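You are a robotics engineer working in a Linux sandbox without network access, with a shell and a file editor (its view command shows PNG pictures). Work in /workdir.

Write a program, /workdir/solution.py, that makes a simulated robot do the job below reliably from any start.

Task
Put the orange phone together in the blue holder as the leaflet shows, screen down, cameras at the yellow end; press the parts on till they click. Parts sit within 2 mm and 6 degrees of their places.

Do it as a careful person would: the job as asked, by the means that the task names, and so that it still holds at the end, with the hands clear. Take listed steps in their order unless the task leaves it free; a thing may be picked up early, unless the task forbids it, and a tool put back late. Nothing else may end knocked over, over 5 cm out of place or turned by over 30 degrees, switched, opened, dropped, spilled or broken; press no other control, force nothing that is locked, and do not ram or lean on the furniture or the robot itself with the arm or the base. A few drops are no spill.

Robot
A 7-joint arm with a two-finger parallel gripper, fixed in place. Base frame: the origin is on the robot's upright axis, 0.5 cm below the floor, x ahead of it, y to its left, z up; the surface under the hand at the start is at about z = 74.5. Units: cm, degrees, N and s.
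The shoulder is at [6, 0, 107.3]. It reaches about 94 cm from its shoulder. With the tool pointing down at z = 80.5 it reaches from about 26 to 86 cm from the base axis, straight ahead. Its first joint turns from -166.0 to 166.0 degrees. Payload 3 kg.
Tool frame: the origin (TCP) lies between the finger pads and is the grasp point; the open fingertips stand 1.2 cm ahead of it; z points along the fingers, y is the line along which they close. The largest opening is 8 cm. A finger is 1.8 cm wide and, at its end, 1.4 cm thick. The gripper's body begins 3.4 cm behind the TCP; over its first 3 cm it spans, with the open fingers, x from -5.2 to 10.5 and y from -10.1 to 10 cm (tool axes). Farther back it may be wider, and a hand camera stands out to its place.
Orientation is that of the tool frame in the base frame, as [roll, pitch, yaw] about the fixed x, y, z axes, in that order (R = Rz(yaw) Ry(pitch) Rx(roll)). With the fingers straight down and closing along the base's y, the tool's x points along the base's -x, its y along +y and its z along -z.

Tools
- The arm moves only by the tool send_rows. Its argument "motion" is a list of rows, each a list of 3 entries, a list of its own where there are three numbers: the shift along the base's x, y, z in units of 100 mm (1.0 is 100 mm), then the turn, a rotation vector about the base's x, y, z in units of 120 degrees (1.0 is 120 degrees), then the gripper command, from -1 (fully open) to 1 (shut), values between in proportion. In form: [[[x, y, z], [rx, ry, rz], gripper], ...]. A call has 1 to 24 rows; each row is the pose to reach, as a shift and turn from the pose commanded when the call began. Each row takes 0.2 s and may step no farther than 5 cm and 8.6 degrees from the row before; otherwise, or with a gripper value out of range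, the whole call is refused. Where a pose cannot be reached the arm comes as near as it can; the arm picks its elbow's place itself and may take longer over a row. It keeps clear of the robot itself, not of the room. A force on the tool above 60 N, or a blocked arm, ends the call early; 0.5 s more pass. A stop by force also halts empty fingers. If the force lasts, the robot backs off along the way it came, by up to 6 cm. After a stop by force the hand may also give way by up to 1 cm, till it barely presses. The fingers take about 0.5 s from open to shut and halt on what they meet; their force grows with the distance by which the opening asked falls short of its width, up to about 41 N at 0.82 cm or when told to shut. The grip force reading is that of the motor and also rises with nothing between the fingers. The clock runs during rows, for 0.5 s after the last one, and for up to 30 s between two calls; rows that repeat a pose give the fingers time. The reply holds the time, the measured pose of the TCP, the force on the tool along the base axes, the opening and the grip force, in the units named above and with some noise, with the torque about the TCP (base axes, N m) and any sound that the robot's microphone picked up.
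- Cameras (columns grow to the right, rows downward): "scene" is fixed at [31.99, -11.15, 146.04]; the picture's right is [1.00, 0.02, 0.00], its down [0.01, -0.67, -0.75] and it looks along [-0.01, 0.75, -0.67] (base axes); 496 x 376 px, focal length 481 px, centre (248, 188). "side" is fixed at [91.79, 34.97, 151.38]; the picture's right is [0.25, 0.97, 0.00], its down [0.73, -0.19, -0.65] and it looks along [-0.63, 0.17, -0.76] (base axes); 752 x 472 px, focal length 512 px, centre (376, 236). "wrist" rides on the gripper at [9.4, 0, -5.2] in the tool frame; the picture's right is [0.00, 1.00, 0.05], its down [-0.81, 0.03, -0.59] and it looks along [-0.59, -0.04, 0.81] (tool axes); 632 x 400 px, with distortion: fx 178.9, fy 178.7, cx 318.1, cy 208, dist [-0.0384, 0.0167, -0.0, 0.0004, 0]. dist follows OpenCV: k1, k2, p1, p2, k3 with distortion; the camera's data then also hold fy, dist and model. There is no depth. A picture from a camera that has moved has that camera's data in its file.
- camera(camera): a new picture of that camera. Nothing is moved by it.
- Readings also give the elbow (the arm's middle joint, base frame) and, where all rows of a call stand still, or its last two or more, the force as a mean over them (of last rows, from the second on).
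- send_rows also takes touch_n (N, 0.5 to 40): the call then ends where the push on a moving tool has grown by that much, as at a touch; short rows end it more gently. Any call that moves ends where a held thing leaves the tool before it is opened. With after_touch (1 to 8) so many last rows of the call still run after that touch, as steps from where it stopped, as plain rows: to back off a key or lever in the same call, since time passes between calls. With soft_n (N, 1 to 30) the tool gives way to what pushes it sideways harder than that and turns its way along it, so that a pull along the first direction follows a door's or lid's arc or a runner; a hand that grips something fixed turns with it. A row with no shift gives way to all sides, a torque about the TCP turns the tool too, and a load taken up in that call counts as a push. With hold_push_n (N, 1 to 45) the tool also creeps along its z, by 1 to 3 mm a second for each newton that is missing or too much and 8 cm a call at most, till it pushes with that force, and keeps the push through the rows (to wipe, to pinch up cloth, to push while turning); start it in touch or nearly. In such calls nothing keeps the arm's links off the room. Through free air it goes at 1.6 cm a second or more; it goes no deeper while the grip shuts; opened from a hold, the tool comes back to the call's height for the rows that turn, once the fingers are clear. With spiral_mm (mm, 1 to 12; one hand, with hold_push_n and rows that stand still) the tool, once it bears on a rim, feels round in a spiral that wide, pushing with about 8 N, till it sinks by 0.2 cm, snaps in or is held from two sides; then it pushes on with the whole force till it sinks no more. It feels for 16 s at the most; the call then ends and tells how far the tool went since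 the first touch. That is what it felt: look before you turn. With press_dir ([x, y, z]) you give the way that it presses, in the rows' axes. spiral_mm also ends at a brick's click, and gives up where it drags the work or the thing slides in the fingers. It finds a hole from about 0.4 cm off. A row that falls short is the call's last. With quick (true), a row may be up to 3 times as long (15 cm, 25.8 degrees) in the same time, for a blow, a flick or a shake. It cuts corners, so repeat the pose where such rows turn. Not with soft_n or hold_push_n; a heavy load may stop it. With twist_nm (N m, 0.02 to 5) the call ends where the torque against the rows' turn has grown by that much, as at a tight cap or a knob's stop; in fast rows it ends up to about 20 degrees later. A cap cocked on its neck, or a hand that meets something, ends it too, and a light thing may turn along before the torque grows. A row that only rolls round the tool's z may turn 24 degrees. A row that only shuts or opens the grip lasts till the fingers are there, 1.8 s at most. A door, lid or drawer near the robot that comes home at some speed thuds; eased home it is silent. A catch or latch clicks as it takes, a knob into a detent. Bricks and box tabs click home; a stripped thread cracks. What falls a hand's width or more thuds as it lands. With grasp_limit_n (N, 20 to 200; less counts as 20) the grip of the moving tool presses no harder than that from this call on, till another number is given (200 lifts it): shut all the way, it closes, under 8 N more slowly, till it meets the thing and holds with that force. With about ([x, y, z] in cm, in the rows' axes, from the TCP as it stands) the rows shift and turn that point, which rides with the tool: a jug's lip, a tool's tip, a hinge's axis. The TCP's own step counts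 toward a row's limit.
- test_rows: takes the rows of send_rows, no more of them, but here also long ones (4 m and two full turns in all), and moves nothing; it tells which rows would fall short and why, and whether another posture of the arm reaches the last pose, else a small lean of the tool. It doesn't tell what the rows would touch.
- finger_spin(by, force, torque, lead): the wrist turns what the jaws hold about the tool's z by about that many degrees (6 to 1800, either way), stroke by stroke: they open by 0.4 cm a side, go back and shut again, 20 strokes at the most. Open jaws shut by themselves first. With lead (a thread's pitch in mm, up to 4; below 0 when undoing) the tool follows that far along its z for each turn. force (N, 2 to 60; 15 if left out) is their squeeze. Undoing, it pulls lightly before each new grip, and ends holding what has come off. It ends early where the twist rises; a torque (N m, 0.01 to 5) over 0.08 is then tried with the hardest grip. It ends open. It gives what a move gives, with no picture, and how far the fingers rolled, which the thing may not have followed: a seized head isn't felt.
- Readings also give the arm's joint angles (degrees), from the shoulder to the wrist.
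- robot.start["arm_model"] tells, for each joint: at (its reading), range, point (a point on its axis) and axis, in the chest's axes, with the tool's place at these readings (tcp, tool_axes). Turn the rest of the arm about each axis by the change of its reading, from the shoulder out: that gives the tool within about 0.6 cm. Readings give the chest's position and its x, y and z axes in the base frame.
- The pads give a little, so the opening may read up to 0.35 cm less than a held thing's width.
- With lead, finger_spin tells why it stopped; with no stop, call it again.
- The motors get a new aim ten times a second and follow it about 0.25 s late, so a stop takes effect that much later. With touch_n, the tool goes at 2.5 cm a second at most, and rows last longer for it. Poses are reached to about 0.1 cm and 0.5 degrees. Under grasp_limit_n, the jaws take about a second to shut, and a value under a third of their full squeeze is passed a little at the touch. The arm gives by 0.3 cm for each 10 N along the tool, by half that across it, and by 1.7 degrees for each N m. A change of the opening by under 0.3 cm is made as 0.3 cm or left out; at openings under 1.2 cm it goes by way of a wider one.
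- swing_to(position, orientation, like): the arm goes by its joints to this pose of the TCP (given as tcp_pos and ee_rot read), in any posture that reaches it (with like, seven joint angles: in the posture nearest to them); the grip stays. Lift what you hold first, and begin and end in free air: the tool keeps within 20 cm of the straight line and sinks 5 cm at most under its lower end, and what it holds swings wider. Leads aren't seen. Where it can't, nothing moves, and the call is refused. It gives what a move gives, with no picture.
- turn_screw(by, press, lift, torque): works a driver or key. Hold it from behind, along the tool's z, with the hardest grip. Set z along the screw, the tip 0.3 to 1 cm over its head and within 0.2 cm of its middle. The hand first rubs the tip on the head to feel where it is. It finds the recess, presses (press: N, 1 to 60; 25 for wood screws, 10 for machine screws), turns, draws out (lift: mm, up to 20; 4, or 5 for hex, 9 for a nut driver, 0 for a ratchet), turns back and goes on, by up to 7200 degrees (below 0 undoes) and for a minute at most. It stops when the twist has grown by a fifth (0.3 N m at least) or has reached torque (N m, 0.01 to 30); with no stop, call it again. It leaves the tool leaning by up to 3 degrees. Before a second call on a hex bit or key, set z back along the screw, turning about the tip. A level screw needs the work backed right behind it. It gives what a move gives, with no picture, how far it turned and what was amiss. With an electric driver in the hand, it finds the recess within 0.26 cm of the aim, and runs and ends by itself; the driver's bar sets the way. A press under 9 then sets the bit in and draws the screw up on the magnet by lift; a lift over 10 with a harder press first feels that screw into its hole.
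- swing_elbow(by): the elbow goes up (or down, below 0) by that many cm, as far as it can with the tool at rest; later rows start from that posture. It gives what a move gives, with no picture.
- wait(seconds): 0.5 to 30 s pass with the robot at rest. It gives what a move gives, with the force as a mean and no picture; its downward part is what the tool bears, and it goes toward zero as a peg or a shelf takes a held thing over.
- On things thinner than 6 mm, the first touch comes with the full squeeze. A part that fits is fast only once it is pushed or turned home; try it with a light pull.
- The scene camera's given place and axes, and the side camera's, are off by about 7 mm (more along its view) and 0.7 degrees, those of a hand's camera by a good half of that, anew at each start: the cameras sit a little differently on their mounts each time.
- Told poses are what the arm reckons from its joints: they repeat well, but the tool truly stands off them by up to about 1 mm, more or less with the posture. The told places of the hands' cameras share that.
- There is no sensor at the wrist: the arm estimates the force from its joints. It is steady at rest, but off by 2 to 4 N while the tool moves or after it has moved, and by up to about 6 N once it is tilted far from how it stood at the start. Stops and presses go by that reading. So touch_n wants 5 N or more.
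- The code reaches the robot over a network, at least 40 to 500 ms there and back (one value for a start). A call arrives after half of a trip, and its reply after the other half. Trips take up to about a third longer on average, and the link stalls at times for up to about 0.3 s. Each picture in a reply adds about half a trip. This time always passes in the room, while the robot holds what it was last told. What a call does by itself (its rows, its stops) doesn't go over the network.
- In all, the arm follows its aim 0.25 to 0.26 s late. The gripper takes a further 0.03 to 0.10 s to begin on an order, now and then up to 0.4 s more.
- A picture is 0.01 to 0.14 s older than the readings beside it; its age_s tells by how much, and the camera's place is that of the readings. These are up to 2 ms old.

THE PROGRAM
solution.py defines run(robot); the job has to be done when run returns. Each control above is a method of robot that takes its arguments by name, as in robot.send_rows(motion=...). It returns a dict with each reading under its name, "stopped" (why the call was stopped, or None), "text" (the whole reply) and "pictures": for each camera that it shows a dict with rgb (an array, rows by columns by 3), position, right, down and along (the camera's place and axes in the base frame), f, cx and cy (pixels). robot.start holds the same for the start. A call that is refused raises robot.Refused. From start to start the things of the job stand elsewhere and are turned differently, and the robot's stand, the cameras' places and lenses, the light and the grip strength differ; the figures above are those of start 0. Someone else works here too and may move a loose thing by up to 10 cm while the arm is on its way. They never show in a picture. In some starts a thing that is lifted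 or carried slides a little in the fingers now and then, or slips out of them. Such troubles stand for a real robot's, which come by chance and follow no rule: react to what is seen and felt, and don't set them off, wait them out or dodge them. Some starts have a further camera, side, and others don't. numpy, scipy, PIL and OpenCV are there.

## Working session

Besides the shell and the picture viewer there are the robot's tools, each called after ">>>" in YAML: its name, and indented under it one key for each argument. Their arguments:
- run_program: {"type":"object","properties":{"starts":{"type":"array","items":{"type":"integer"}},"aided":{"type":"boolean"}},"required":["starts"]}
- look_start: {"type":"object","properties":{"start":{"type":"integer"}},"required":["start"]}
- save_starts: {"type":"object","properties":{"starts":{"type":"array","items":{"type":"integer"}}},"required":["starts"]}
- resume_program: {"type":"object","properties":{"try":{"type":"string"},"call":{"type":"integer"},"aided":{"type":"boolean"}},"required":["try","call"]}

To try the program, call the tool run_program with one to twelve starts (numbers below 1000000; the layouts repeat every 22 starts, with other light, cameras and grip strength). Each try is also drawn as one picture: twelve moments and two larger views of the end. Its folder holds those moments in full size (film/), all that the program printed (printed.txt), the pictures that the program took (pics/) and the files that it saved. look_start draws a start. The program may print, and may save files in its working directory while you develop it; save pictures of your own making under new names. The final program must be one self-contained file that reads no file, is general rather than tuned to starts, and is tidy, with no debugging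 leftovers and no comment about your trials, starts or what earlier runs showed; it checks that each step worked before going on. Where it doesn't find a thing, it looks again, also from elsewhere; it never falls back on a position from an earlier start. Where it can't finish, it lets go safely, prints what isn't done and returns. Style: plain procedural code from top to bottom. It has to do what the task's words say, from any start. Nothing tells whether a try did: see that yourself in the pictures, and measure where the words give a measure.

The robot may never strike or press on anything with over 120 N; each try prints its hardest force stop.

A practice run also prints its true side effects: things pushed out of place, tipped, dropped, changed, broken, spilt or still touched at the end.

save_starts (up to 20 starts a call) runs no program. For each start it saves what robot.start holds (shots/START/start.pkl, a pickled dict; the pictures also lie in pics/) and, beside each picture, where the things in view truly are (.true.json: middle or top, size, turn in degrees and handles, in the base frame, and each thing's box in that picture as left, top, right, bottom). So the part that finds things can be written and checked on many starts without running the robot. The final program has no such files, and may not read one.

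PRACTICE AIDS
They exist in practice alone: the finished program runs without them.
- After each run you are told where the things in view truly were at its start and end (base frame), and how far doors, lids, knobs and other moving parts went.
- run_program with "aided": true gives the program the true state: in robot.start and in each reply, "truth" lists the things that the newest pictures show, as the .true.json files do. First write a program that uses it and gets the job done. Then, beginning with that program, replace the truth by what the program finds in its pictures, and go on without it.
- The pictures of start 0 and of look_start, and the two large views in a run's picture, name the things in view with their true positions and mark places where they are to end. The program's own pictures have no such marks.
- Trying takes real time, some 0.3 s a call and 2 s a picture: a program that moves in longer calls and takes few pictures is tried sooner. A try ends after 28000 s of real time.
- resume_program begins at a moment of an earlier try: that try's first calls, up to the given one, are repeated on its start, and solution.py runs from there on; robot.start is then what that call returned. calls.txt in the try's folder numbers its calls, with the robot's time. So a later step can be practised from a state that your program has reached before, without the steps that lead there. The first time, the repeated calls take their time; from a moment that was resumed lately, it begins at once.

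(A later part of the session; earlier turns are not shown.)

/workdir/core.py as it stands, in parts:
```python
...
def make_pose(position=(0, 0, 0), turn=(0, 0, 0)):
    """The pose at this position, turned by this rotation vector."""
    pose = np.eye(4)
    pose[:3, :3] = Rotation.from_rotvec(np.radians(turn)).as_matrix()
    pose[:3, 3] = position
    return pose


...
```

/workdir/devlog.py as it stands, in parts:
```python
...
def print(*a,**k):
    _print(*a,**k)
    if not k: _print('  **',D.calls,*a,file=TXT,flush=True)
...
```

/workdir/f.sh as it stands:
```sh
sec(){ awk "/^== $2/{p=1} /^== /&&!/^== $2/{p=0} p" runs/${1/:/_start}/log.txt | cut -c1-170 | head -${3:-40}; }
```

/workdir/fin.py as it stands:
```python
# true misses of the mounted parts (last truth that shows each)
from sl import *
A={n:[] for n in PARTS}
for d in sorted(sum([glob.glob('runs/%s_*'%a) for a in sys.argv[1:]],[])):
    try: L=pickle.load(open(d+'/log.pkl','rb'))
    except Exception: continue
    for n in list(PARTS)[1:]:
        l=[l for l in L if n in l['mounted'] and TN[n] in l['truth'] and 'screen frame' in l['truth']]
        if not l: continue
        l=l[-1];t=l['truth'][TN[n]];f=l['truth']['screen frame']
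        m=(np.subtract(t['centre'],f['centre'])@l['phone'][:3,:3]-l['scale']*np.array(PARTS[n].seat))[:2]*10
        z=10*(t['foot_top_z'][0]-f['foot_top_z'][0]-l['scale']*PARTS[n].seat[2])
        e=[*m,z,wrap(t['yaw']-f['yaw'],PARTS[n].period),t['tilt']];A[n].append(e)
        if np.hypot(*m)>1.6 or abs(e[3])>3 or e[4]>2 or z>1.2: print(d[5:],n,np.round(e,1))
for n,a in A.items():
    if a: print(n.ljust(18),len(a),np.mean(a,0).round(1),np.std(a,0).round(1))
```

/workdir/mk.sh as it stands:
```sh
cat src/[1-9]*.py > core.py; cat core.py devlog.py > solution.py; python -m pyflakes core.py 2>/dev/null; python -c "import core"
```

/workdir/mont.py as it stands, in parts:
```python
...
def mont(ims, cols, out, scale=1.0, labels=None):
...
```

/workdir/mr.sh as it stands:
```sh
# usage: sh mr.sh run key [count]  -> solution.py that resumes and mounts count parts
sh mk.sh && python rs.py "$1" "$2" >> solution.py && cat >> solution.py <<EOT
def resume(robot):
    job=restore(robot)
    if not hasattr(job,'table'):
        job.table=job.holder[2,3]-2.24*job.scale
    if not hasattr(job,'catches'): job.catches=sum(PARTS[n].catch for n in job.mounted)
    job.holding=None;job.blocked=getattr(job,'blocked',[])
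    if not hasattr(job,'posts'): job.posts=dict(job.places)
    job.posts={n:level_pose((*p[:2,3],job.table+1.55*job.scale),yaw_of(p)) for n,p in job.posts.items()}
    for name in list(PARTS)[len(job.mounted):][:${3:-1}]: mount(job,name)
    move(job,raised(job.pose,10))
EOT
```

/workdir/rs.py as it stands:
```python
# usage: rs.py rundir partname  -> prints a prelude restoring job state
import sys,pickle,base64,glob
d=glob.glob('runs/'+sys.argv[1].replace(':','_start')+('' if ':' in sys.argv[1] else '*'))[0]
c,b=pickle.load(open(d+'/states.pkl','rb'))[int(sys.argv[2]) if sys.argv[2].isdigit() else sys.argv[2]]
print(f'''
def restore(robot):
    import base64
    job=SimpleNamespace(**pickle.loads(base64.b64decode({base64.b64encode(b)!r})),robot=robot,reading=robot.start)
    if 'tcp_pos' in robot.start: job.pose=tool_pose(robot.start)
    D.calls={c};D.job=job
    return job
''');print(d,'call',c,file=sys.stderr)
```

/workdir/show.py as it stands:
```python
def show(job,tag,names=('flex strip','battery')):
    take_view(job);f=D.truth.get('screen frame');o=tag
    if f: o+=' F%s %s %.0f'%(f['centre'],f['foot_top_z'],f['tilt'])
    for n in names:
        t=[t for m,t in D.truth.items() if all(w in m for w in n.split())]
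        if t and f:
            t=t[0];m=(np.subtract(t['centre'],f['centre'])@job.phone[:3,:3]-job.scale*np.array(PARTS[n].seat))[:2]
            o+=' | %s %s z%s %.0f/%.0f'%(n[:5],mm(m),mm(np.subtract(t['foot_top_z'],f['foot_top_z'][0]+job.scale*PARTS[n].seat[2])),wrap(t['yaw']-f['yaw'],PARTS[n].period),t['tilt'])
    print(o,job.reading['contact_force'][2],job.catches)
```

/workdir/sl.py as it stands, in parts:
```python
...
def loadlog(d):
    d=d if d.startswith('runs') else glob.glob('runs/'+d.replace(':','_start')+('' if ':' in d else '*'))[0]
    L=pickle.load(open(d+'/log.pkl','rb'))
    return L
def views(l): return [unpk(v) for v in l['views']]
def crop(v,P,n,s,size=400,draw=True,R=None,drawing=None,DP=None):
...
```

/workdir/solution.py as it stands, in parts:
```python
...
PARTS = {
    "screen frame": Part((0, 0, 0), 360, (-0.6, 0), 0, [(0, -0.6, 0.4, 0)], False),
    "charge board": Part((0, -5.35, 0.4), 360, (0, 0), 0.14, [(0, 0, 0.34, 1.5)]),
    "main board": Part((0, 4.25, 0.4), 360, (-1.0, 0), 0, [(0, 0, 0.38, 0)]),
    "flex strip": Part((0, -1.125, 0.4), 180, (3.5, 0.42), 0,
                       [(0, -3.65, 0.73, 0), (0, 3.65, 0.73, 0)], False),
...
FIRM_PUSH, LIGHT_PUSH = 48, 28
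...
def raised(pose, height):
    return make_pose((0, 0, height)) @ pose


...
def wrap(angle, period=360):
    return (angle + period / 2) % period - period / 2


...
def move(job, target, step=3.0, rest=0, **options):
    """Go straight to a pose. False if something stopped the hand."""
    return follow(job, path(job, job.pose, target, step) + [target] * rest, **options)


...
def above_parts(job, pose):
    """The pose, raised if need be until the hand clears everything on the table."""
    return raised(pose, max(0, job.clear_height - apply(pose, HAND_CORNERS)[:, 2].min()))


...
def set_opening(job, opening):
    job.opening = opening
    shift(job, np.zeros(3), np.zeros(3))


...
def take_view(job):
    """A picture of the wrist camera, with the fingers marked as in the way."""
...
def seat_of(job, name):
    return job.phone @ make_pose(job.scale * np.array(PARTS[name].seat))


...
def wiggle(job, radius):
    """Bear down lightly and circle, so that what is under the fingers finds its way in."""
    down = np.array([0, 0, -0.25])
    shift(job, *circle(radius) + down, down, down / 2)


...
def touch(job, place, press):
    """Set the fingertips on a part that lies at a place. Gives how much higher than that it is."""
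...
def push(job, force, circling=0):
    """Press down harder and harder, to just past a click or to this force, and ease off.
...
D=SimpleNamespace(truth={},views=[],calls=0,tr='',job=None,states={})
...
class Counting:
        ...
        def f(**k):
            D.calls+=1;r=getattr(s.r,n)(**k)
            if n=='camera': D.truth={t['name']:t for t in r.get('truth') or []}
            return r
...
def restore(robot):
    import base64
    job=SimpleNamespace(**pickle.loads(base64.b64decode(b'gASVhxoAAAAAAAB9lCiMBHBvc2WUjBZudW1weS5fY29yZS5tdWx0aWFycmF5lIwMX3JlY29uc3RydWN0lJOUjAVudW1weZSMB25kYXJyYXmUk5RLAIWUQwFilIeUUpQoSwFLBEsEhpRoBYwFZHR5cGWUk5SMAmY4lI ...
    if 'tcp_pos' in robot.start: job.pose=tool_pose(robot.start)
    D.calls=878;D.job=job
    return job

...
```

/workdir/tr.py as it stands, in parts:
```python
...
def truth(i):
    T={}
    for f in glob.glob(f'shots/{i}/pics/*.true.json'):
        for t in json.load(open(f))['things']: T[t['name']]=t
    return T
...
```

View /workdir/v/a.png

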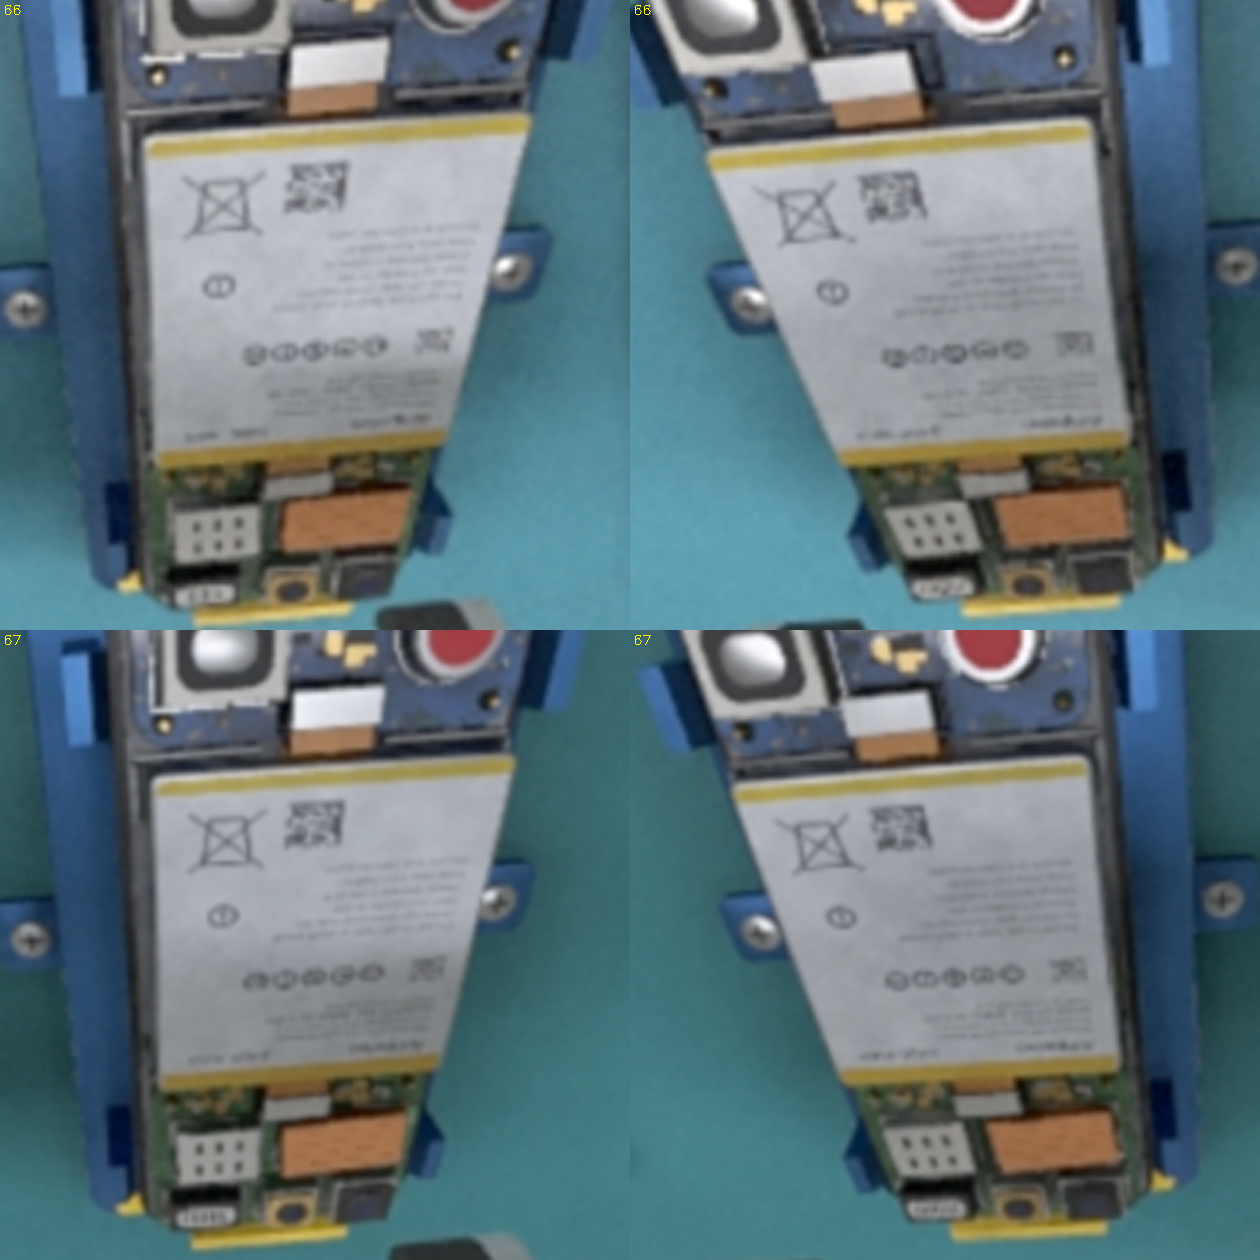

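```bash
cd /workdir && cat > t32.py <<'EOF'
import glob,re,sys,numpy as np,collections
R=collections.defaultdict(lambda:collections.defaultdict(list))
for d in sorted(sum([glob.glob('runs/%s_*'%r) for r in sys.argv[1:]],[])):
    try: t=open(d+'/log.txt').read()
    except: continue
    n=None;hand=False
    for l in t.split('\n'):
        w=l.split()
        if not w: continue
        if w[0]=='==': n=l[3:l.index(' call')]
        if w[0]=='hand': hand=True;R[n]['hand'].append([float(x) for x in re.findall(r' y(-?[\d.]+)',l)])
        if w[0]=='letgo' and hand: hand=False;R[n]['letgo'].append([float(x) for x in w[2:5]])
        if w[0]=='seat' and ' T ' not in l: R[n]['seat'].append([float(x) for x in w[-4:]])
np.set_printoptions(precision=1,suppress=True)
for n,r in R.items(): print('%-18s'%n,*['%s %s±%s'%(k,np.median(v,0),np.std(v,0)) for k,v in r.items()])
EOF
python t32.py 035 040; python fin.py 030 | tail -18; ls runs/040_start66
```

```text
screen frame       hand [0.2 0.2]±[0.5 0.4] letgo [-0.1  0.2 -0.2]±[0.3 0.3 0.6]
charge board       hand [0.5 0.6]±[0.6 0.9] letgo [0.  0.  1.5]±[0.2 0.2 0.3] seat [0.2 0.3 0.5 0.3]±[0.2 0.3 0.2 1.3]
main board         hand [0.6 0.8]±[0.5 0.6] letgo [-0.2  0.4  0.4]±[0.3 0.4 0.3] seat [-0.1  0.3  0.7  0. ]±[0.2 0.3 0.2 0.2]
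flex strip         hand [ 0.7 -0.1]±[0.5 0.5] letgo [-0.1  0.3 -0.6]±[0.3 0.3 0.7]
earpiece           hand [0.5 0.2]±[0.5 1.1] letgo [-0.3  0.4  0.1]±[0.3 0.3 0.5] seat [-0.4  0.1  0.9  0.5]±[0.3 0.4 1.1 0.9]
memory module      hand [0.6 0.4]±[0.3 0.4] letgo [-0.1  0.4  0.8]±[0.2 0.3 0.4] seat [0.  0.3 0.9 0. ]±[0.2 0.3 0.3 0.7]
heat spreader      hand [0.6 0.3]±[1. 1.] letgo [-0.1  0.   4. ]±[0.3 0.2 0.4] seat [ 0.2  1.1  1.  -0.1]±[0.4 1.1 0.5 1.6]
large camera       hand [0.4 0.5]±[0.6 0.4] letgo [0.  0.4 0.3]±[0.3 0.3 0.5] seat [ 0.5  0.1  0.8 -0.4]±[0.2 0.5 0.4 0.9]
small camera       hand [0.5 0.3]±[0.8 0.6] letgo [-0.1  0.1  4.8]±[0.3 0.2 0.4] seat [ 0.2 -0.1  1.4 -0.2]±[0.2 0.4 0.3 2.8]
loudspeaker        hand [0.5 0.1]±[0.5 0.7] letgo [0.  0.  1.6]±[0.2 0.1 0.4] seat [-0.3  0.3  1.   0.1]±[0.2 0.3 0.1 0.5]
vibration motor    hand [0.3 0.3]±[0.8 0.8] letgo [0.1 0.  2. ]±[0.2 0.4 0.4] seat [0.2 0.1 2.1 0.2]±[0.2 0.4 1.1 0.3]
battery            hand [0.  0.3]±[0.4 0.4] letgo [ 0.   0.4 -0.1]±[0.3 0.2 0.5] seat [ 0.   0.5 -0.5  0.2]±[0.2 0.2 0.2 0.4]
charging coil      hand [0.9 0.9]±[0.3 0.4] letgo [-0.2  0.2 -0.2]±[0.3 0.3 0.4] seat [ 0.1 -0.2  0.   0. ]±[0.3 0.2 0.4 0.4]
back shell         hand [-0.4 -0.6]±[0.4 0.7] letgo [-0.1  0.3  0. ]±[0.2 0.5 0.3] seat [ 0.  -0.1  0.   0. ]±[0.2 1.3 0.4 0.6]
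fingerprint reader hand [0.8 0.5]±[0.6 0.9] letgo [0.1 0.3 0. ]±[0.3 0.2 0.5] seat [-0.1  0.5  1.1  0.2]±[0.2 0.2 0.2 0.2]
lens cover         hand [0.7 0.7]±[0.5 0.7] letgo [0.  0.3 0.3]±[0.3 0.3 0.4] seat [ 0.1  0.2  0.6 -0.1]±[0.3 0.4 0.3 0.5]
030_start40 large camera [ 0.8 -0.8  0.4 -7.   0. ]
charge board       8 [ 0.1  0.  -0.4  0.1  0. ] [0.4 0.3 0.3 0.3 0. ]
main board         8 [ 0.2 -0.2 -0.4  0.   0. ] [0.3 0.3 0.3 0.  0. ]
flex strip         8 [ 0.2  0.2 -0.4  0.1  0. ] [0.5 0.3 0.3 0.3 0. ]
earpiece           8 [-0.1 -0.3  0.2  0.1  0. ] [0.3 0.3 0.3 0.3 0. ]
memory module      8 [ 0.1 -0.2  0.2  0.1  0. ] [0.5 0.3 0.3 0.6 0. ]
heat spreader      8 [ 0.3 -0.2  0.2  0.2  0. ] [0.4 0.4 0.3 0.7 0. ]
large camera       8 [ 0.6 -0.4  0.2 -0.5  0. ] [0.3 0.3 0.3 2.8 0. ]
small camera       8 [ 0.1 -0.5  0.2  0.2  0. ] [0.5 0.3 0.3 1.  0. ]
loudspeaker        8 [-0.2  0.1  0.2  0.4  0. ] [0.5 0.4 0.3 0.5 0. ]
vibration motor    8 [0.2 0.4 0.2 0.  0. ] [0.4 0.3 0.3 0.  0. ]
battery            8 [-0.  -0.1 -0.4  0.   0. ] [0.4 0.4 0.3 0.5 0. ]
charging coil      8 [-0.1 -0.2 -0.1  0.1  0. ] [0.3 0.3 0.6 0.6 0. ]
back shell         8 [-0.  -0.  -0.4  0.1  0. ] [0.  0.  0.4 0.3 0. ]
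fingerprint reader 8 [-0.1 -0.9 -0.2  0.   0. ] [0.4 0.3 0.4 0.  0. ]
calls.txt
film
film.png
log.pkl
log.txt
pics
printed.txt
solution.py
states.pkl
```

```bash
cd /workdir && cat fin.py; grep -n "fingerprint reader\": Part\|lens cover\": Part\|battery\": Part" runs/030_start27/solution.py runs/035_start46/solution.py; grep -h "seat fingerprint\|seat lens\|seat battery" runs/03[0-9]*/log.txt | grep " T " | head -20; sed -n 195,300p src/4_vision.py
```

```text
# true misses of the mounted parts (last truth that shows each)
from sl import *
A={n:[] for n in PARTS}
for d in sorted(sum([glob.glob('runs/%s_*'%a) for a in sys.argv[1:]],[])):
    try: L=pickle.load(open(d+'/log.pkl','rb'))
    except Exception: continue
    for n in list(PARTS)[1:]:
        l=[l for l in L if n in l['mounted'] and TN[n] in l['truth'] and 'screen frame' in l['truth']]
        if not l: continue
        l=l[-1];t=l['truth'][TN[n]];f=l['truth']['screen frame']
        m=(np.subtract(t['centre'],f['centre'])@l['phone'][:3,:3]-l['scale']*np.array(PARTS[n].seat))[:2]*10
        z=10*(t['foot_top_z'][0]-f['foot_top_z'][0]-l['scale']*PARTS[n].seat[2])
        e=[*m,z,wrap(t['yaw']-f['yaw'],PARTS[n].period),t['tilt']];A[n].append(e)
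        if np.hypot(*m)>1.6 or abs(e[3])>3 or e[4]>2 or z>1.2: print(d[5:],n,np.round(e,1))
for n,a in A.items():
    if a: print(n.ljust(18),len(a),np.mean(a,0).round(1),np.std(a,0).round(1))
runs/030_start27/solution.py:159:    "battery": Part((0, -1.1, 0.5), 360, (0, 0.08), 0, [(0, 0, 0.56, 0)]),
runs/030_start27/solution.py:162:    "fingerprint reader": Part((0, 2.58, 1.33), 1, (0, 0.12), 0, [(0, 0, 0.42, 0)]),
runs/030_start27/solution.py:163:    "lens cover": Part((-0.97, 5.52, 1.33), 180, (0, 0.12), 0, [(0, 0, 0.44, 0)]),
runs/035_start46/solution.py:159:    "battery": Part((0, -1.1, 0.5), 360, (0, 0.08), 0, [(0, 0, 0.56, 0)]),
runs/035_start46/solution.py:162:    "fingerprint reader": Part((0, 2.58, 1.33), 1, (0, 0.12), 0, [(0, 0, 0.42, 0)]),
runs/035_start46/solution.py:163:    "lens cover": Part((-0.97, 5.52, 1.33), 180, (0, 0.12), 0, [(0, 0, 0.44, 0)]),
  seat battery: 1.50/0.76 3.3 1.9 1.7 4.0 T 2.8 1.1 3.0 5
  seat battery: 1.49/0.75 -0.5 0.3 -0.2 0.1 T -0.0 0.5 0.0 0
    """The best match (score up to 1, pose) for a thing that lies in the x-y plane of a pose.

    It is within radius of that pose and, lengthwise, turned from it by no more than turn.
    """
    drawing, (cell, looks) = drawing_of(name, way), templates(name, way)
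    margin = looks[0][1].shape[-1] // 2
    grid = square_grid(radius / scale + margin * cell, cell) * scale
    pixels = project(view, apply(plane, grid + scale * face_of(drawing)))
    fine = sample(view.image, cv2.resize(pixels, None, fx=2, fy=2))
    tones = shades(cv2.resize(fine, pixels.shape[:2], interpolation=cv2.INTER_AREA))
    seen = cv2.erode(np.float32(sample(view.clear, pixels) > 0.99), None)
    allowed = sample(view.unknown, pixels[margin:-margin, margin:-margin]) if way != UPRIGHT else 1
    tone_weight = 0.5 if way == UPRIGHT or np.ptp(drawing[0].colour) else 0
    edges = edge_field(tones) * seen
    tones = np.moveaxis(tones - np.float32([tones[..., 0].mean(), 0, 0]), -1, 0)
    size = [fft.next_fast_len(len(grid), True)] * 2
    spectra = fft.rfft2(np.concatenate(
        [edges, tones, [(edges ** 2).sum(0), (tones ** 2).sum(0), seen]]), size)
    count = len(grid) - 2 * margin
    best = (0, plane)
    for yaw, look in looks:
        if abs(wrap(yaw, 180)) > turn:
            continue
        kernel = np.conj(fft.rfft2(np.float32(look), size))
        both = spectra[:7] * kernel
        sums = [both[:2].sum(0), both[2:5].sum(0), both[5], both[6],
                spectra[2] * kernel[6], spectra[7] * kernel[6]]
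        edge, tone, edge_power, tone_power, brightness, visible = (
            fft.irfft2(np.array(sums), size)[:, :count, :count])
        area = np.count_nonzero(look[6])
        edge /= np.sqrt(np.maximum(edge_power, 0) + 0.01 * area)
        tone /= np.sqrt(np.maximum(tone_power - brightness ** 2 / area, 0) + 0.002 * area)
        scores = (edge + tone_weight * (tone - edge)) * (visible > 0.85 * area) * allowed
        row, column = np.unravel_index(scores.argmax(), scores.shape)
        if scores[row, column] > best[0]:
            best = scores[row, column], plane @ level_pose(grid[row + margin, column + margin], yaw)
    return best


@lru_cache(None)
def edge_model(patches):
    """Points on a drawing's sharp edges: place, normal, wall height and colour step inward."""
    found = []
    for index, patch in enumerate(patches):
        if not patch.sharp:
            continue
        points, normals = outline(patch, np.clip((patch.width + patch.length) / 30, 0.08, 0.2))
        inner, outer = points - 0.02 * normals, points + 0.02 * normals
        beside = paint(patches, outer)
        steps = unit(shades(np.float32(patch.colour)) - shades(beside))
        steps[~beside.any(-1)] = 0
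        keep = ~paint(patches[index + 1:], inner).any(-1) & (beside != patch.colour).any(-1)
        found.append([a[keep] for a in (points, normals, np.full(len(keep), patch.wall), steps)])
    return [np.concatenate(column) for column in zip(*found)]


def find_edges(view, drawing, scale, pose, reach):
    """Where a thing's edges lie in a view, within reach pixels of where the pose puts them."""
    points, normals, walls, steps = edge_model(drawing)
    outward = normals @ pose[:3, :3].T
    facing = ((view.pose[:3, 3] - apply(pose, points * scale)) * outward).sum(1) > 0
    points = points - np.outer(walls * facing, (0, 0, 1))
    places = apply(pose, points * scale)
    pixels = project(view, places)
    along = unit(project(view, places + 0.01 * np.cross(pose[:3, 2], outward)) - pixels)
    across = along[:, ::-1] * (-1, 1)
    offsets = np.arange(-reach - 0.75, reach + 0.8, 0.25)
    lines = pixels[:, None] + offsets[:, None] * across[:, None]
    profile = sum(sample(view.image, lines + k * along[:, None], cv2.INTER_CUBIC)
                  for k in (-1, 0, 1)) / 3
    strength = np.linalg.norm(profile[:, :-4] - profile[:, 4:], axis=-1)
    tones = shades(profile)
    agreement = (unit(tones[:, :-4] - tones[:, 4:]) * steps[:, None]).sum(-1)
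    agreement[~steps.any(-1)] = 1
    before, here, after = strength[:, :-2], strength[:, 1:-1], strength[:, 2:]
    merit = here * (here > before) * (here >= after) * (agreement[:, 1:-1] > 0.2)
    peak = np.arange(len(points)), merit.argmax(1)
    bend = np.minimum(before[peak] - 2 * here[peak] + after[peak], -1e-6)
    shift = offsets[peak[1] + 3] + 0.125 * (before[peak] - after[peak]) / bend
    visible = sample(view.clear, lines).min(1) > 0.99
    good = visible & (merit[peak] > 3)
    return SimpleNamespace(
        view=view, points=points[good], across=across[good], visible=visible.sum(),
        pixels=(pixels + shift[:, None] * across)[good],
        weight=np.minimum(merit[peak][good] / 15, 1))


def edge_errors(edges, scale, pose, camera=None):
    expected = project(edges.view, apply(pose, edges.points * scale), camera)
    return ((expected - edges.pixels) * edges.across).sum(1)


def agreeing_share(found, scale, pose):
    agree = sum((np.abs(edge_errors(edges, scale, pose)) < 0.7).sum() for edges in found)
    return agree / max(sum(edges.visible for edges in found), 20)


def soften(errors, limit):
    """Errors whose squares grow only slowly beyond the limit, so that strays count little."""
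    return np.sign(errors) * limit * np.sqrt(np.log1p((errors / limit) ** 2))


def fit(views, drawing, scale, guess, freedom, reaches=(4, 2.5, 1.5, 1.5)):
    """Fit a drawing to the views. Gives the share of its edges that agree, and its pose.

    freedom tells how far the pose may be from the guess: x, y, z and the turns about them.
```

```bash
cd /workdir && for r in 036 037 038 039; do echo $r; cut -c1-170 runs/${r}_start51/printed.txt | head -14; done
```

```text
036
all | charg -0.0 -0.3 z-0.3 5.7 0/0 | main  -0.0 -0.0 z-0.3 3.7 0/0 | flex  -2.9 0.1 z-0.3 8.7 -1/6 | earpi -0.9 -0.7 z0.2 5.2 0/0 | memor 0.1 0.1 z0.2 4.2 -1/0 | heat  0
touch 0 0 0.4
 loaded | flex  -2.9 0.1 z0.7 8.7 -1/1 | batte -0.0 -0.3 z-0.3 6.7 -1/1 | small 0.2 -0.9 z0.2 6.2 0/0 50.3 11
 8/2:0.3(9) 18/1:0.2(9) 25/3:0.1(9) 34/2:0.0(9) 41/1:-0.3(10) 45/1:-0.3(10) 50/-0:-0.3(11) 39/2:-0.3(11) 28/3:-0.2(11) 18/4:-0.2(11) 8/5:-0.2(11) 0/2:0.3(10)
 free | flex  -2.9 0.1 z-0.3 8.7 -1/6 | batte -0.0 -0.3 z0.7 6.7 0/0 | small 0.2 -0.9 z0.2 6.2 0/0 -1.6 10
touch 0 2 0.5
 loaded | flex  -2.9 0.1 z0.7 8.7 -1/1 | batte -0.0 -0.3 z-0.3 6.7 0/1 | small 0.2 -0.9 z0.2 6.2 0/0 48.6 11
 9/2:0.3(10) 17/1:0.2(10) 25/3:0.2(10) 33/3:0.2(10) 42/1:0.0(11) 45/1:0.0(11) 49/-1:0.0(11) 38/2:0.0(11) 29/1:0.0(11) 18/3:0.0(11) 11/1:0.0(11) 2/1:0.5(10)
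 free | flex  -2.9 0.1 z-0.3 8.7 -1/6 | batte -0.0 -0.3 z0.7 6.7 0/0 | small 0.2 -0.9 z0.2 6.2 0/0 -1.4 10
touch 0 -2 0.2
 loaded | flex  -2.9 0.1 z0.7 8.7 -1/1 | batte -0.0 -0.3 z-0.3 7.7 0/1 | small 0.2 -0.9 z0.2 6.2 0/0 47.9 10
 8/0:0.0(10) 17/1:-0.1(10) 26/0:-0.1(10) 35/-1:-0.2(10) 42/-2:-0.2(10) 45/-1:-0.2(10) 48/1:-0.2(10) 40/-0:-0.2(10) 29/1:-0.1(10) 19/1:-0.1(10) 10/2:-0.1(10) -0/3:0.2(10)
 free | flex  -2.9 0.1 z-0.3 8.7 -1/6 | batte -0.0 -0.3 z0.7 6.7 0/0 | small 0.2 -0.9 z0.2 6.2 0/0 -1.9 10
touch 1.8 0 0.3
037
start F[37.1, 60.2, 77.4] [76.9, 77.8] 0 | flex  -0.7 0.7 z-0.3 7.7 0/0 | batte -5.4 4.3 z15.7 22.7 0/0 -1.2 9
0.75 F[37.1, 60.2, 77.4] [76.9, 77.8] 0 | flex  -0.7 0.7 z-0.3 7.7 0/0 | batte -5.4 4.3 z8.7 15.7 0/0 -0.6 9
0.37 F[37.1, 60.2, 77.4] [76.9, 77.8] 0 | flex  -0.7 0.7 z-0.3 7.7 0/0 | batte -5.4 4.3 z5.7 11.7 0/0 1.0 9
0.32 F[37.1, 60.2, 77.4] [76.9, 77.8] 0 | flex  -0.0 -0.0 z-0.3 7.7 0/0 | batte -5.4 4.3 z4.7 11.7 0/0 3.0 9
0.32 F[37.1, 60.2, 77.4] [76.9, 77.8] 0 | flex  -0.7 0.7 z-0.3 7.7 0/0 | batte -6.1 5.0 z4.7 11.7 0/0 5.9 9
0.30 F[37.1, 60.2, 77.4] [76.9, 77.8] 0 | flex  -0.7 0.7 z-0.3 7.7 0/0 | batte -6.1 5.0 z4.7 11.7 0/1 8.3 9
0.26 F[37.1, 60.3, 77.3] [76.9, 77.8] 0 | flex  -0.0 -0.0 z-0.3 7.7 0/0 | batte -5.4 4.3 z3.7 10.7 0/1 12.4 9
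0.23 F[37.1, 60.3, 77.3] [76.9, 77.8] 0 | flex  -0.0 -0.0 z-0.3 7.7 0/0 | batte -6.1 5.0 z3.7 10.7 0/1 19.9 9
0.19 F[37.1, 60.3, 77.3] [76.9, 77.8] 0 | flex  -0.7 0.7 z-1.3 7.7 0/0 | batte -6.1 5.0 z2.7 10.7 0/2 28.2 9
0.14 F[37.1, 60.3, 77.3] [76.9, 77.8] 0 | flex  -0.7 0.7 z-1.3 7.7 0/1 | batte -6.1 5.0 z1.7 10.7 0/3 32.8 9
open F[37.1, 60.3, 77.4] [76.9, 77.8] 0 | flex  -0.0 -0.0 z-0.3 7.7 0/0 | batte -11.1 4.6 z1.7 11.7 0/3 -1.2 9
up F[37.1, 60.2, 77.4] [76.9, 77.8] 0 | flex  -0.7 0.7 z-0.3 7.7 0/0 | batte -3.3 3.5 z-0.3 12.7 -5/5 -0.9 9
038
t: 800.6
tcp_pos: [36.32, 59.36, 78.7]
ee_rot: [179.7, 0.0, -131.4]
contact_force: [0.0, 1.9, 1.1]
moment: [-0.32, 0.09, -0.05]
opening: 5.43
grasp_force: 58.1
joint angles: [61.8, 43.4, 1.2, 98.6, -1.0, 37.9, 14.8]
elbow: [18.99, 24.5, 124.6]
joints allow a turn about the tool's z of: [130.0, -250.
start F[37.1, 60.2, 77.4] [76.9, 77.8] 0 | flex  0.6 -0.8 z-0.3 7.7 0/0 | batte -0.0 -0.3 z0.7 6.7 -1/0 1.1 9
open F[37.0, 60.2, 77.4] [76.9, 77.8] 0 | flex  -0.7 0.7 z-0.3 8.7 -2/4 | batte 0.7 0.4 z0.7 6.7 -1/0 0.5 9
up F[37.0, 60.2, 77.4] [76.9, 77.8] 0 | flex  -0.7 0.7 z-0.3 8.7 -2/4 | batte 0.7 0.4 z0.7 6.7 -1/0 -1.4 9
wait F[37.0, 60.2, 77.4] [76.9, 77.8] 0 | flex  -0.7 0.7 z-0.3 8.7 -2/4 | batte 0.7 0.4 z0.7 6.7 -1/0 -1.9 9
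039
start F[37.1, 60.2, 77.4] [76.9, 77.8] 0 | flex  -2.9 0.1 z-0.3 8.7 -1/6 | batte -0.0 -0.3 z0.7 6.7 0/0 -2.7 9
0.3  8/0:-0.2 9/0:-0.2 12/1:-0.3 18/-3:-0.4 2/1:0.3
 12 F[37.1, 60.2, 77.4] [76.9, 77.8] 0 | flex  -2.1 0.8 z-0.3 8.7 -1/6 | batte -0.0 -0.3 z0.7 6.7 0/0 -1.1 9
0.6  8/2:0.2 12/0:0.1 1/3:0.6
 12 F[37.1, 60.2, 77.4] [76.9, 77.8] 0 | flex  -1.4 0.1 z-0.3 8.7 -1/5 | batte -0.0 -0.3 z0.7 6.7 0/0 -0.6 9
0.3  8/1:-0.1 16/-1:-0.2 20/1:-0.7 1/1:-0.4
 25 F[37.1, 60.2, 77.4] [76.9, 77.8] 0 | flex  -0.0 -0.0 z-0.3 7.7 0/0 | batte -0.0 -0.3 z0.7 6.7 0/0 -2.0 10
0.1  10/2:-0.2 18/4:-0.6 22/2:-0.4 26/-0:-0.4 0/3:-0.1
 25 F[37.1, 60.2, 77.4] [76.9, 77.8] 0 | flex  -0.0 -0.0 z-0.3 7.7 0/0 | batte -0.0 -0.3 z0.7 6.7 -1/0 -2.0 10
-0.7  8/1:-0.9 16/-2:-1.0 23/0:-1.1 32/-2:-1.1 37/2:-1.2 43/-2:-1.2 44/0:-1.2 47/0:-1.2 1/3:-0.7
 45 F[37.1, 60.2, 77.4] [76.9, 77.8] 0 | flex  -0.0 -0.0 z-0.3 7.7 0/0 | batte -0.0 -0.3 z0.7 6.7 -1/0 -2.5 10
-0.0  11/2:-0.3 19/3:-0.5 28/2:-0.4 37/0:-0.5 41/2:-0.5 45/0:-0.6 48/1:-0.6 2/2:-0.1
 45 F[37.1, 60.2, 77.4] [76.9, 77.8] 0 | flex  -0.0 -0.0 z-0.3 7.7 0/0 | batte -0.0 -0.3 z0.7 6.7 -1/0 -2.0 10
0.1  8/3:-0.1 17/1:-0.4 26/2:-1.1 0/3:-0.3
```

```bash
cd /workdir && sh mr.sh 040:66 878 && cat show.py >> solution.py && cat >> solution.py <<'EOT'
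def resume(robot):
    job=restore(robot);job.holding=None
    job.mounted=list(PARTS)[:11];job.catches=9;name='battery'
    for i in range(3):
        for press in [(-0.75,-3.85,0.63,0),(0,0,0.56,0)]:
            h=touch(job,seat_of(job,name),press)
            if i==2 and press[1]: wiggle(job,0.15)
            push(job,FIRM_PUSH)
            move(job,above_parts(job,job.pose),step=0.7)
            print('%.2f'%h,D.tr,job.catches);show(job,'')
        if job.catches==10: break
    move(job,raised(job.pose,10))
    print(job.catches)
EOT
```

```text
runs/040_start66 call 878
```

>>> resume_program:
  try: "040_start66"
  call: 724
  aided: true

```text
start 66: the program ran to its end; ended at 1124 s after 73 calls; force stops 0; side effects: none; picture: runs/047_start66/film.png
truly, at the start (base frame, cm): screen frame middle [27.0, 75.8, 76.6], turned 157.0 degrees; orange flex strip middle [51.1, 50.2, 76.4], turned -69.0 degrees; green main board middle [53.8, 58.1, 76.2], turned 125.0 degrees; blue charge board middle [44.6, 54.4, 76.4], turned 123.0 degrees; black earpiece middle [58.2, 47.9, 76.3], turned -71.0 degrees; silver memory module middle [48.0, 43.3, 76.2], turned 104.0 degrees; copper heat spreader middle [62.0, 37.6, 76.2], turned 129.0 degrees; large black camera middle [55.1, 40.1, 76.4], turned -81.0 degrees; small gold camera middle [52.8, 45.0, 76.4], turned 104.0 degrees; round vibration motor middle [56.9, 35.4, 76.3], turned -69.0 degrees; white loudspeaker middle [60.6, 42.1, 76.3], turned -63.0 degrees; yellow-edged battery middle [16.3, 82.6, 76.5], turned 158.0 degrees; charging coil middle [13.9, 73.4, 76.4], turned -13.0 degrees; orange back shell middle [5.0, 79.5, 76.6], turned 176.0 degrees; lens cover middle [49.6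, 37.8, 76.3], turned 98.0 degrees; round fingerprint reader middle [51.5, 33.2, 76.3], turned -69.0 degrees
truly, at the end (base frame, cm): screen frame middle [36.2, 66.1, 77.3], turned -37.0 degrees; orange flex strip middle [35.6, 65.1, 77.7], turned -36.0 degrees; green main board middle [38.9, 69.7, 77.4], turned -37.0 degrees; blue charge board middle [32.8, 61.6, 77.5], turned -37.0 degrees; black earpiece middle [41.1, 69.7, 77.8], turned -36.0 degrees; silver memory module middle [39.8, 68.4, 77.7], turned 145.0 degrees; copper heat spreader middle [37.7, 70.0, 77.7], turned 144.0 degrees; large black camera middle [38.2, 71.8, 77.8], turned -36.0 degrees; small gold camera middle [39.5, 70.8, 77.8], turned 143.0 degrees; round vibration motor middle [31.4, 62.3, 77.7], turned -54.0 degrees; white loudspeaker middle [34.0, 60.4, 77.8], turned -37.0 degrees; yellow-edged battery middle [35.6, 65.2, 77.7], turned -37.0 degrees; charging coil middle [13.9, 73.4, 76.4], turned -13.0 degrees; orange back shell middle [5.0, 79.5, 76.6], turned 176.0 degrees; lens cover middle [49.6, 37.8, 76.3], turned 98.0 degrees; round fingerprint reader middle [51.5, 33.2, 76.3], turned -69.0 degrees
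0.04  9/-1:-0.3 16/1:-0.6 24/-1:-0.8 32/-1:-1.0 41/-2:-1.2 43/-1:-1.2 47/-0:-1.3 50/-0:-1.3 2/-3:0.4 1/-1:14.6 9
 F[36.2, 66.1, 77.3] [76.8, 77.7] 0 | flex  1.1 0.3 z-0.2 8.8 1/3 | batte 0.3 -0.5 z0.7 6.7 0/0 0.7 9
0.04  8/-2:0.2 16/-2:-0.0 23/0:-0.1 29/1:-0.1 1/-1:0.6 -1/0:15.7 9
 F[36.2, 66.0, 77.3] [76.8, 77.7] 0 | flex  0.5 1.1 z-0.2 8.8 1/3 | batte -0.3 0.3 z0.7 6.7 0/0 -0.6 9
0.02  9/0:-0.4 16/1:-0.7 24/3:-0.8 33/-2:-1.2 40/-1:-1.3 46/-1:-1.3 47/-1:-1.3 50/-1:-1.4 2/-2:0.3 1/0:14.2 9
 F[36.2, 66.0, 77.3] [76.8, 77.7] 0 | flex  0.5 1.1 z-0.2 8.8 1/1 | batte -0.3 0.3 z0.7 6.7 0/0 0.8 9
0.06  8/1:0.4 16/0:0.1 23/0:-0.2 31/-0:-0.2 3/0:0.4 1/-1:15.3 9
 F[36.2, 66.0, 77.3] [76.8, 77.7] 0 | flex  0.5 1.1 z-0.2 8.8 1/3 | batte -0.3 0.3 z0.7 6.7 0/0 0.7 9
0.04  10/2:-0.6 20/-2:-0.9 25/3:-1.0 34/0:-1.1 43/-2:-1.2 46/-1:-1.3 50/-2:-1.3 5/-1:0.0 2/1:13.3 9
 F[36.2, 66.1, 77.3] [76.8, 77.7] 0 | flex  1.1 0.3 z-0.2 8.8 1/3 | batte -0.3 0.3 z0.7 6.7 0/0 1.5 9
0.08  8/1:0.5 16/0:0.3 24/1:-0.3 30/1:-0.4 0/1:0.6 1/-0:16.0 9
 F[36.2, 66.1, 77.3] [76.8, 77.7] 0 | flex  1.1 0.3 z-0.2 8.8 1/3 | batte 0.5 0.9 z0.7 6.7 0/0 0.8 9
9
```

```bash
cd /workdir && tail -22 runs/038_start51/solution.py | cut -c1-200; head -3 runs/038_start51/calls.txt; . ./f.sh; sec 035:51 battery 12
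```

```text
    if not hasattr(job,'table'):
        job.table=job.holder[2,3]-2.24*job.scale
    if not hasattr(job,'catches'): job.catches=sum(PARTS[n].catch for n in job.mounted)
    job.holding=None;job.blocked=getattr(job,'blocked',[])
    if not hasattr(job,'posts'): job.posts=dict(job.places)
    job.posts={n:level_pose((*p[:2,3],job.table+1.55*job.scale),yaw_of(p)) for n,p in job.posts.items()}
    for name in list(PARTS)[len(job.mounted):][:1]: mount(job,name)
    move(job,raised(job.pose,10))
def show(job,tag,names=('flex strip','battery')):
    take_view(job);f=D.truth.get('screen frame');o=tag
    if f: o+=' F%s %s %.0f'%(f['centre'],f['foot_top_z'],f['tilt'])
    for n in names:
        t=[t for m,t in D.truth.items() if all(w in m for w in n.split())]
        if t and f:
            t=t[0];m=(np.subtract(t['centre'],f['centre'])@job.phone[:3,:3]-job.scale*np.array(PARTS[n].seat))[:2]
            o+=' | %s %s z%s %.0f/%.0f'%(n[:5],mm(m),mm(np.subtract(t['foot_top_z'],f['foot_top_z'][0]+job.scale*PARTS[n].seat[2])),wrap(t['yaw']-f['yaw'],PARTS[n].period),t['tilt'])
    print(o,job.reading['contact_force'][2],job.catches)
def resume(robot):
    job=restore(robot);job.opening=4.3;print(robot.start['text'][:300]);show(job,'start')
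    set_opening(job,6.64);show(job,'open')
    move(job,above_parts(job,raised(job.pose,1)),step=.7);show(job,'up')
    for k in range(3): shift(job,*np.zeros((6,3)));show(job,'wait')
1 9.4 s swing_to
2 9.6 s camera
3 12.7 s send_rows
== battery call 504 t 774.1
  phone 65 0.2 0.0 0.06 share 0.60
  loc 66  U1.51/0.76 D0.50/0.49 (16.11 70.94 76.22) -31.3 tilt 0  
  take 517 off -0.4 0.1 -0.1 open 5.43/5.51 lean 0 wrist -23
  hand 67  | 0.93 y-0.6 r-1.5 | 0.66 y1.0 r0.1 (36.29 59.45 79.00) -41.5 
  letgo 523 0.1 0.0 -0.8 [0.0, 1.9, 1.1]
   gf [(6.64, 0.1), (6.64, 0.0)]
  phone 68 0.2 -0.1 0.16 share 0.49
  seat battery: 1.55/0.80 0.0 0.6 -0.5 0.3
  touch 532 0.3 lean 0
  push 540  8/1:0.2 16/3:0.1 24/2:0.1 33/1:0.0 42/0:0.0 45/1:0.0 49/-0:0.0 1/3:0.3 | xy 0.2 0.2
  ** 541 battery: it did not click
```

```bash
cd /workdir && sh mr.sh 035:51 battery && cat >> solution.py <<'EOT'
def st(job):
    take_view(job);f=D.truth.get('screen frame');o=''
    for n in ('flex strip','battery'):
        t=[t for m,t in D.truth.items() if all(w in m for w in n.split())][0]
        m=(np.subtract(t['centre'],f['centre'])@job.phone[:3,:3]-job.scale*np.array(PARTS[n].seat))[:2]
        o+=' %.0f,%.0f,%.0f/%.0f'%(*m*10,wrap(t['yaw']-f['yaw'],PARTS[n].period),t['tilt'])
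    return o
def resume(robot):
    job=restore(robot);job.opening=4.3;job.holding=None
    for v in 'BBBBCCCCBBAAAAAA':
        w=job.reading['opening'];o=v+st(job)+' |'
        if v=='B':
            for x in (w-0.3,w+0.1): set_opening(job,x);o+=' (%.2f %.0f)'%(job.reading['opening'],job.reading['grasp_force'])
        if v=='C':
            for x in (w+0.15,): set_opening(job,x);o+=' (%.2f %.0f)'%(job.reading['opening'],job.reading['grasp_force'])
        set_opening(job,1.15*w+0.38);print(o,st(job),job.catches)
        set_opening(job,w+0.35);set_opening(job,w);set_opening(job,4.3)
    set_opening(job,6.6);move(job,raised(job.pose,10))
EOT
```

```text
runs/035_start51 call 504
```

>>> resume_program:
  try: "035_start51"
  call: 523
  aided: true

```text
start 51: the program ran to its end; ended at 913 s after 114 calls; force stops 0; side effects: none; picture: runs/048_start51/film.png
truly, at the start (base frame, cm): screen frame middle [23.5, 60.3, 76.7], turned 138.0 degrees; orange flex strip middle [52.8, 43.4, 76.6], turned -78.0 degrees; green main board middle [56.9, 51.4, 76.4], turned 70.0 degrees; blue charge board middle [46.4, 49.2, 76.5], turned 136.0 degrees; black earpiece middle [60.2, 38.9, 76.4], turned 85.0 degrees; silver memory module middle [61.2, 33.0, 76.4], turned -78.0 degrees; copper heat spreader middle [62.1, 27.0, 76.3], turned 107.0 degrees; large black camera middle [50.7, 24.8, 76.5], turned -75.0 degrees; small gold camera middle [55.4, 31.8, 76.5], turned -78.0 degrees; round vibration motor middle [56.7, 25.8, 76.4], turned -78.0 degrees; white loudspeaker middle [48.2, 36.4, 76.4], turned -78.0 degrees; yellow-edged battery middle [16.1, 70.8, 76.6], turned -31.0 degrees; charging coil middle [11.0, 61.9, 76.5], turned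 139.0 degrees; orange back shell middle [3.8, 70.8, 76.7], turned -33.0 degrees; lens cover middle [49.0, 30.3, 76.4], turned 119.0 degrees; round fingerprint reader middle [53.9, 37.7, 76.4], turned -69.0 degrees
truly, at the end (base frame, cm): screen frame middle [37.0, 60.2, 77.4], turned -41.0 degrees; orange flex strip middle [36.2, 59.3, 77.7], turned -41.0 degrees; green main board middle [40.0, 63.6, 77.5], turned -41.0 degrees; blue charge board middle [33.3, 55.9, 77.6], turned -41.0 degrees; black earpiece middle [42.2, 63.4, 77.9], turned 139.0 degrees; silver memory module middle [40.8, 62.2, 77.8], turned -42.0 degrees; copper heat spreader middle [38.8, 64.0, 77.8], turned 138.0 degrees; large black camera middle [39.5, 65.8, 77.9], turned -42.0 degrees; small gold camera middle [40.7, 64.7, 77.9], turned -41.0 degrees; round vibration motor middle [31.9, 56.8, 77.8], turned -52.0 degrees; white loudspeaker middle [34.3, 54.6, 77.9], turned -41.0 degrees; yellow-edged battery middle [36.3, 59.3, 77.8], turned -42.0 degrees; charging coil middle [11.0, 61.9, 76.5], turned 139.0 degrees; orange back shell middle [3.8, 70.8, 76.7], turned -33.0 degrees; lens cover middle [49.0, 30.3, 76.4], turned 119.0 degrees; round fingerprint reader middle [53.9, 37.7, 76.4], turned -69.0 degrees
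B 1,-1,0/0 -0,-0,-1/0 | (5.45 24) (5.56 1)  -0,-0,0/0 1,0,-1/0 9
B -0,-0,0/0 1,0,-1/0 | (5.48 25) (5.59 0)  -0,-0,0/0 1,0,-1/0 9
B -0,-0,0/0 1,0,-1/0 | (5.48 25) (5.59 0)  -0,-0,0/0 1,0,-1/0 9
B -0,-0,0/0 1,0,-1/0 | (5.48 25) (5.59 0)  -0,-0,0/0 1,0,-1/0 9
C -0,-0,0/0 1,0,-1/0 | (5.56 1)  -0,-0,0/0 1,0,-1/0 9
C -0,-0,0/0 1,0,-1/0 | (5.56 0)  -0,-0,0/0 1,0,-1/0 9
C -0,-0,0/0 1,0,-1/0 | (5.56 0)  -0,-0,0/0 1,0,-1/0 9
C -0,-0,0/0 1,0,-1/0 | (5.56 0)  -0,-0,0/0 1,0,-1/0 9
B -0,-0,0/0 1,0,-1/0 | (5.48 26) (5.59 0)  -0,-0,0/0 1,0,-1/0 9
B -0,-0,0/0 1,0,-1/0 | (5.48 25) (5.59 0)  -0,-0,0/0 1,0,-1/0 9
A -0,-0,0/0 1,0,-1/0 |  -0,-0,0/0 1,0,-1/0 9
A -0,-0,0/0 1,0,-1/0 |  -0,-0,0/0 1,0,-1/0 9
A -0,-0,0/0 1,0,-1/0 |  -0,-0,0/0 1,0,-1/0 9
A -0,-0,0/0 1,0,-1/0 |  -0,-0,0/0 1,0,-1/0 9
A -0,-0,0/0 1,0,-1/0 |  -0,-0,0/0 1,0,-1/0 9
A -0,-0,0/0 1,0,-1/0 |  -0,-0,0/0 1,0,-1/0 9
```

```bash
cd /workdir && cat > t31.py <<'EOF'
from sl import *
ims=[];lab=[]
for r in ('040:66','040:69','035:54'):
    L=loadlog(r);I=[i for i,l in enumerate(L) if l['tag'] in('p battery','p charging coil','p back shell')]
    I=[i for i in I if L[i]['tag']=='p battery'][-2:]+[[i for i in I if L[i]['tag']==t][0] for t in ('p charging coil','p back shell')]
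    for i in I:
        l=L[i];v=views(l)[1];P=l['phone']@make_pose(l['scale']*np.array((0,-4.8,0.6)))
        ims.append(crop(v,P,'battery',l['scale'],315,draw=False,R=1.6));lab.append('%s %d %s'%(r,i,l['tag']))
mont(ims,4,'v/a.png',1,lab)
EOF
python t31.py
```

```text
(no output)
```

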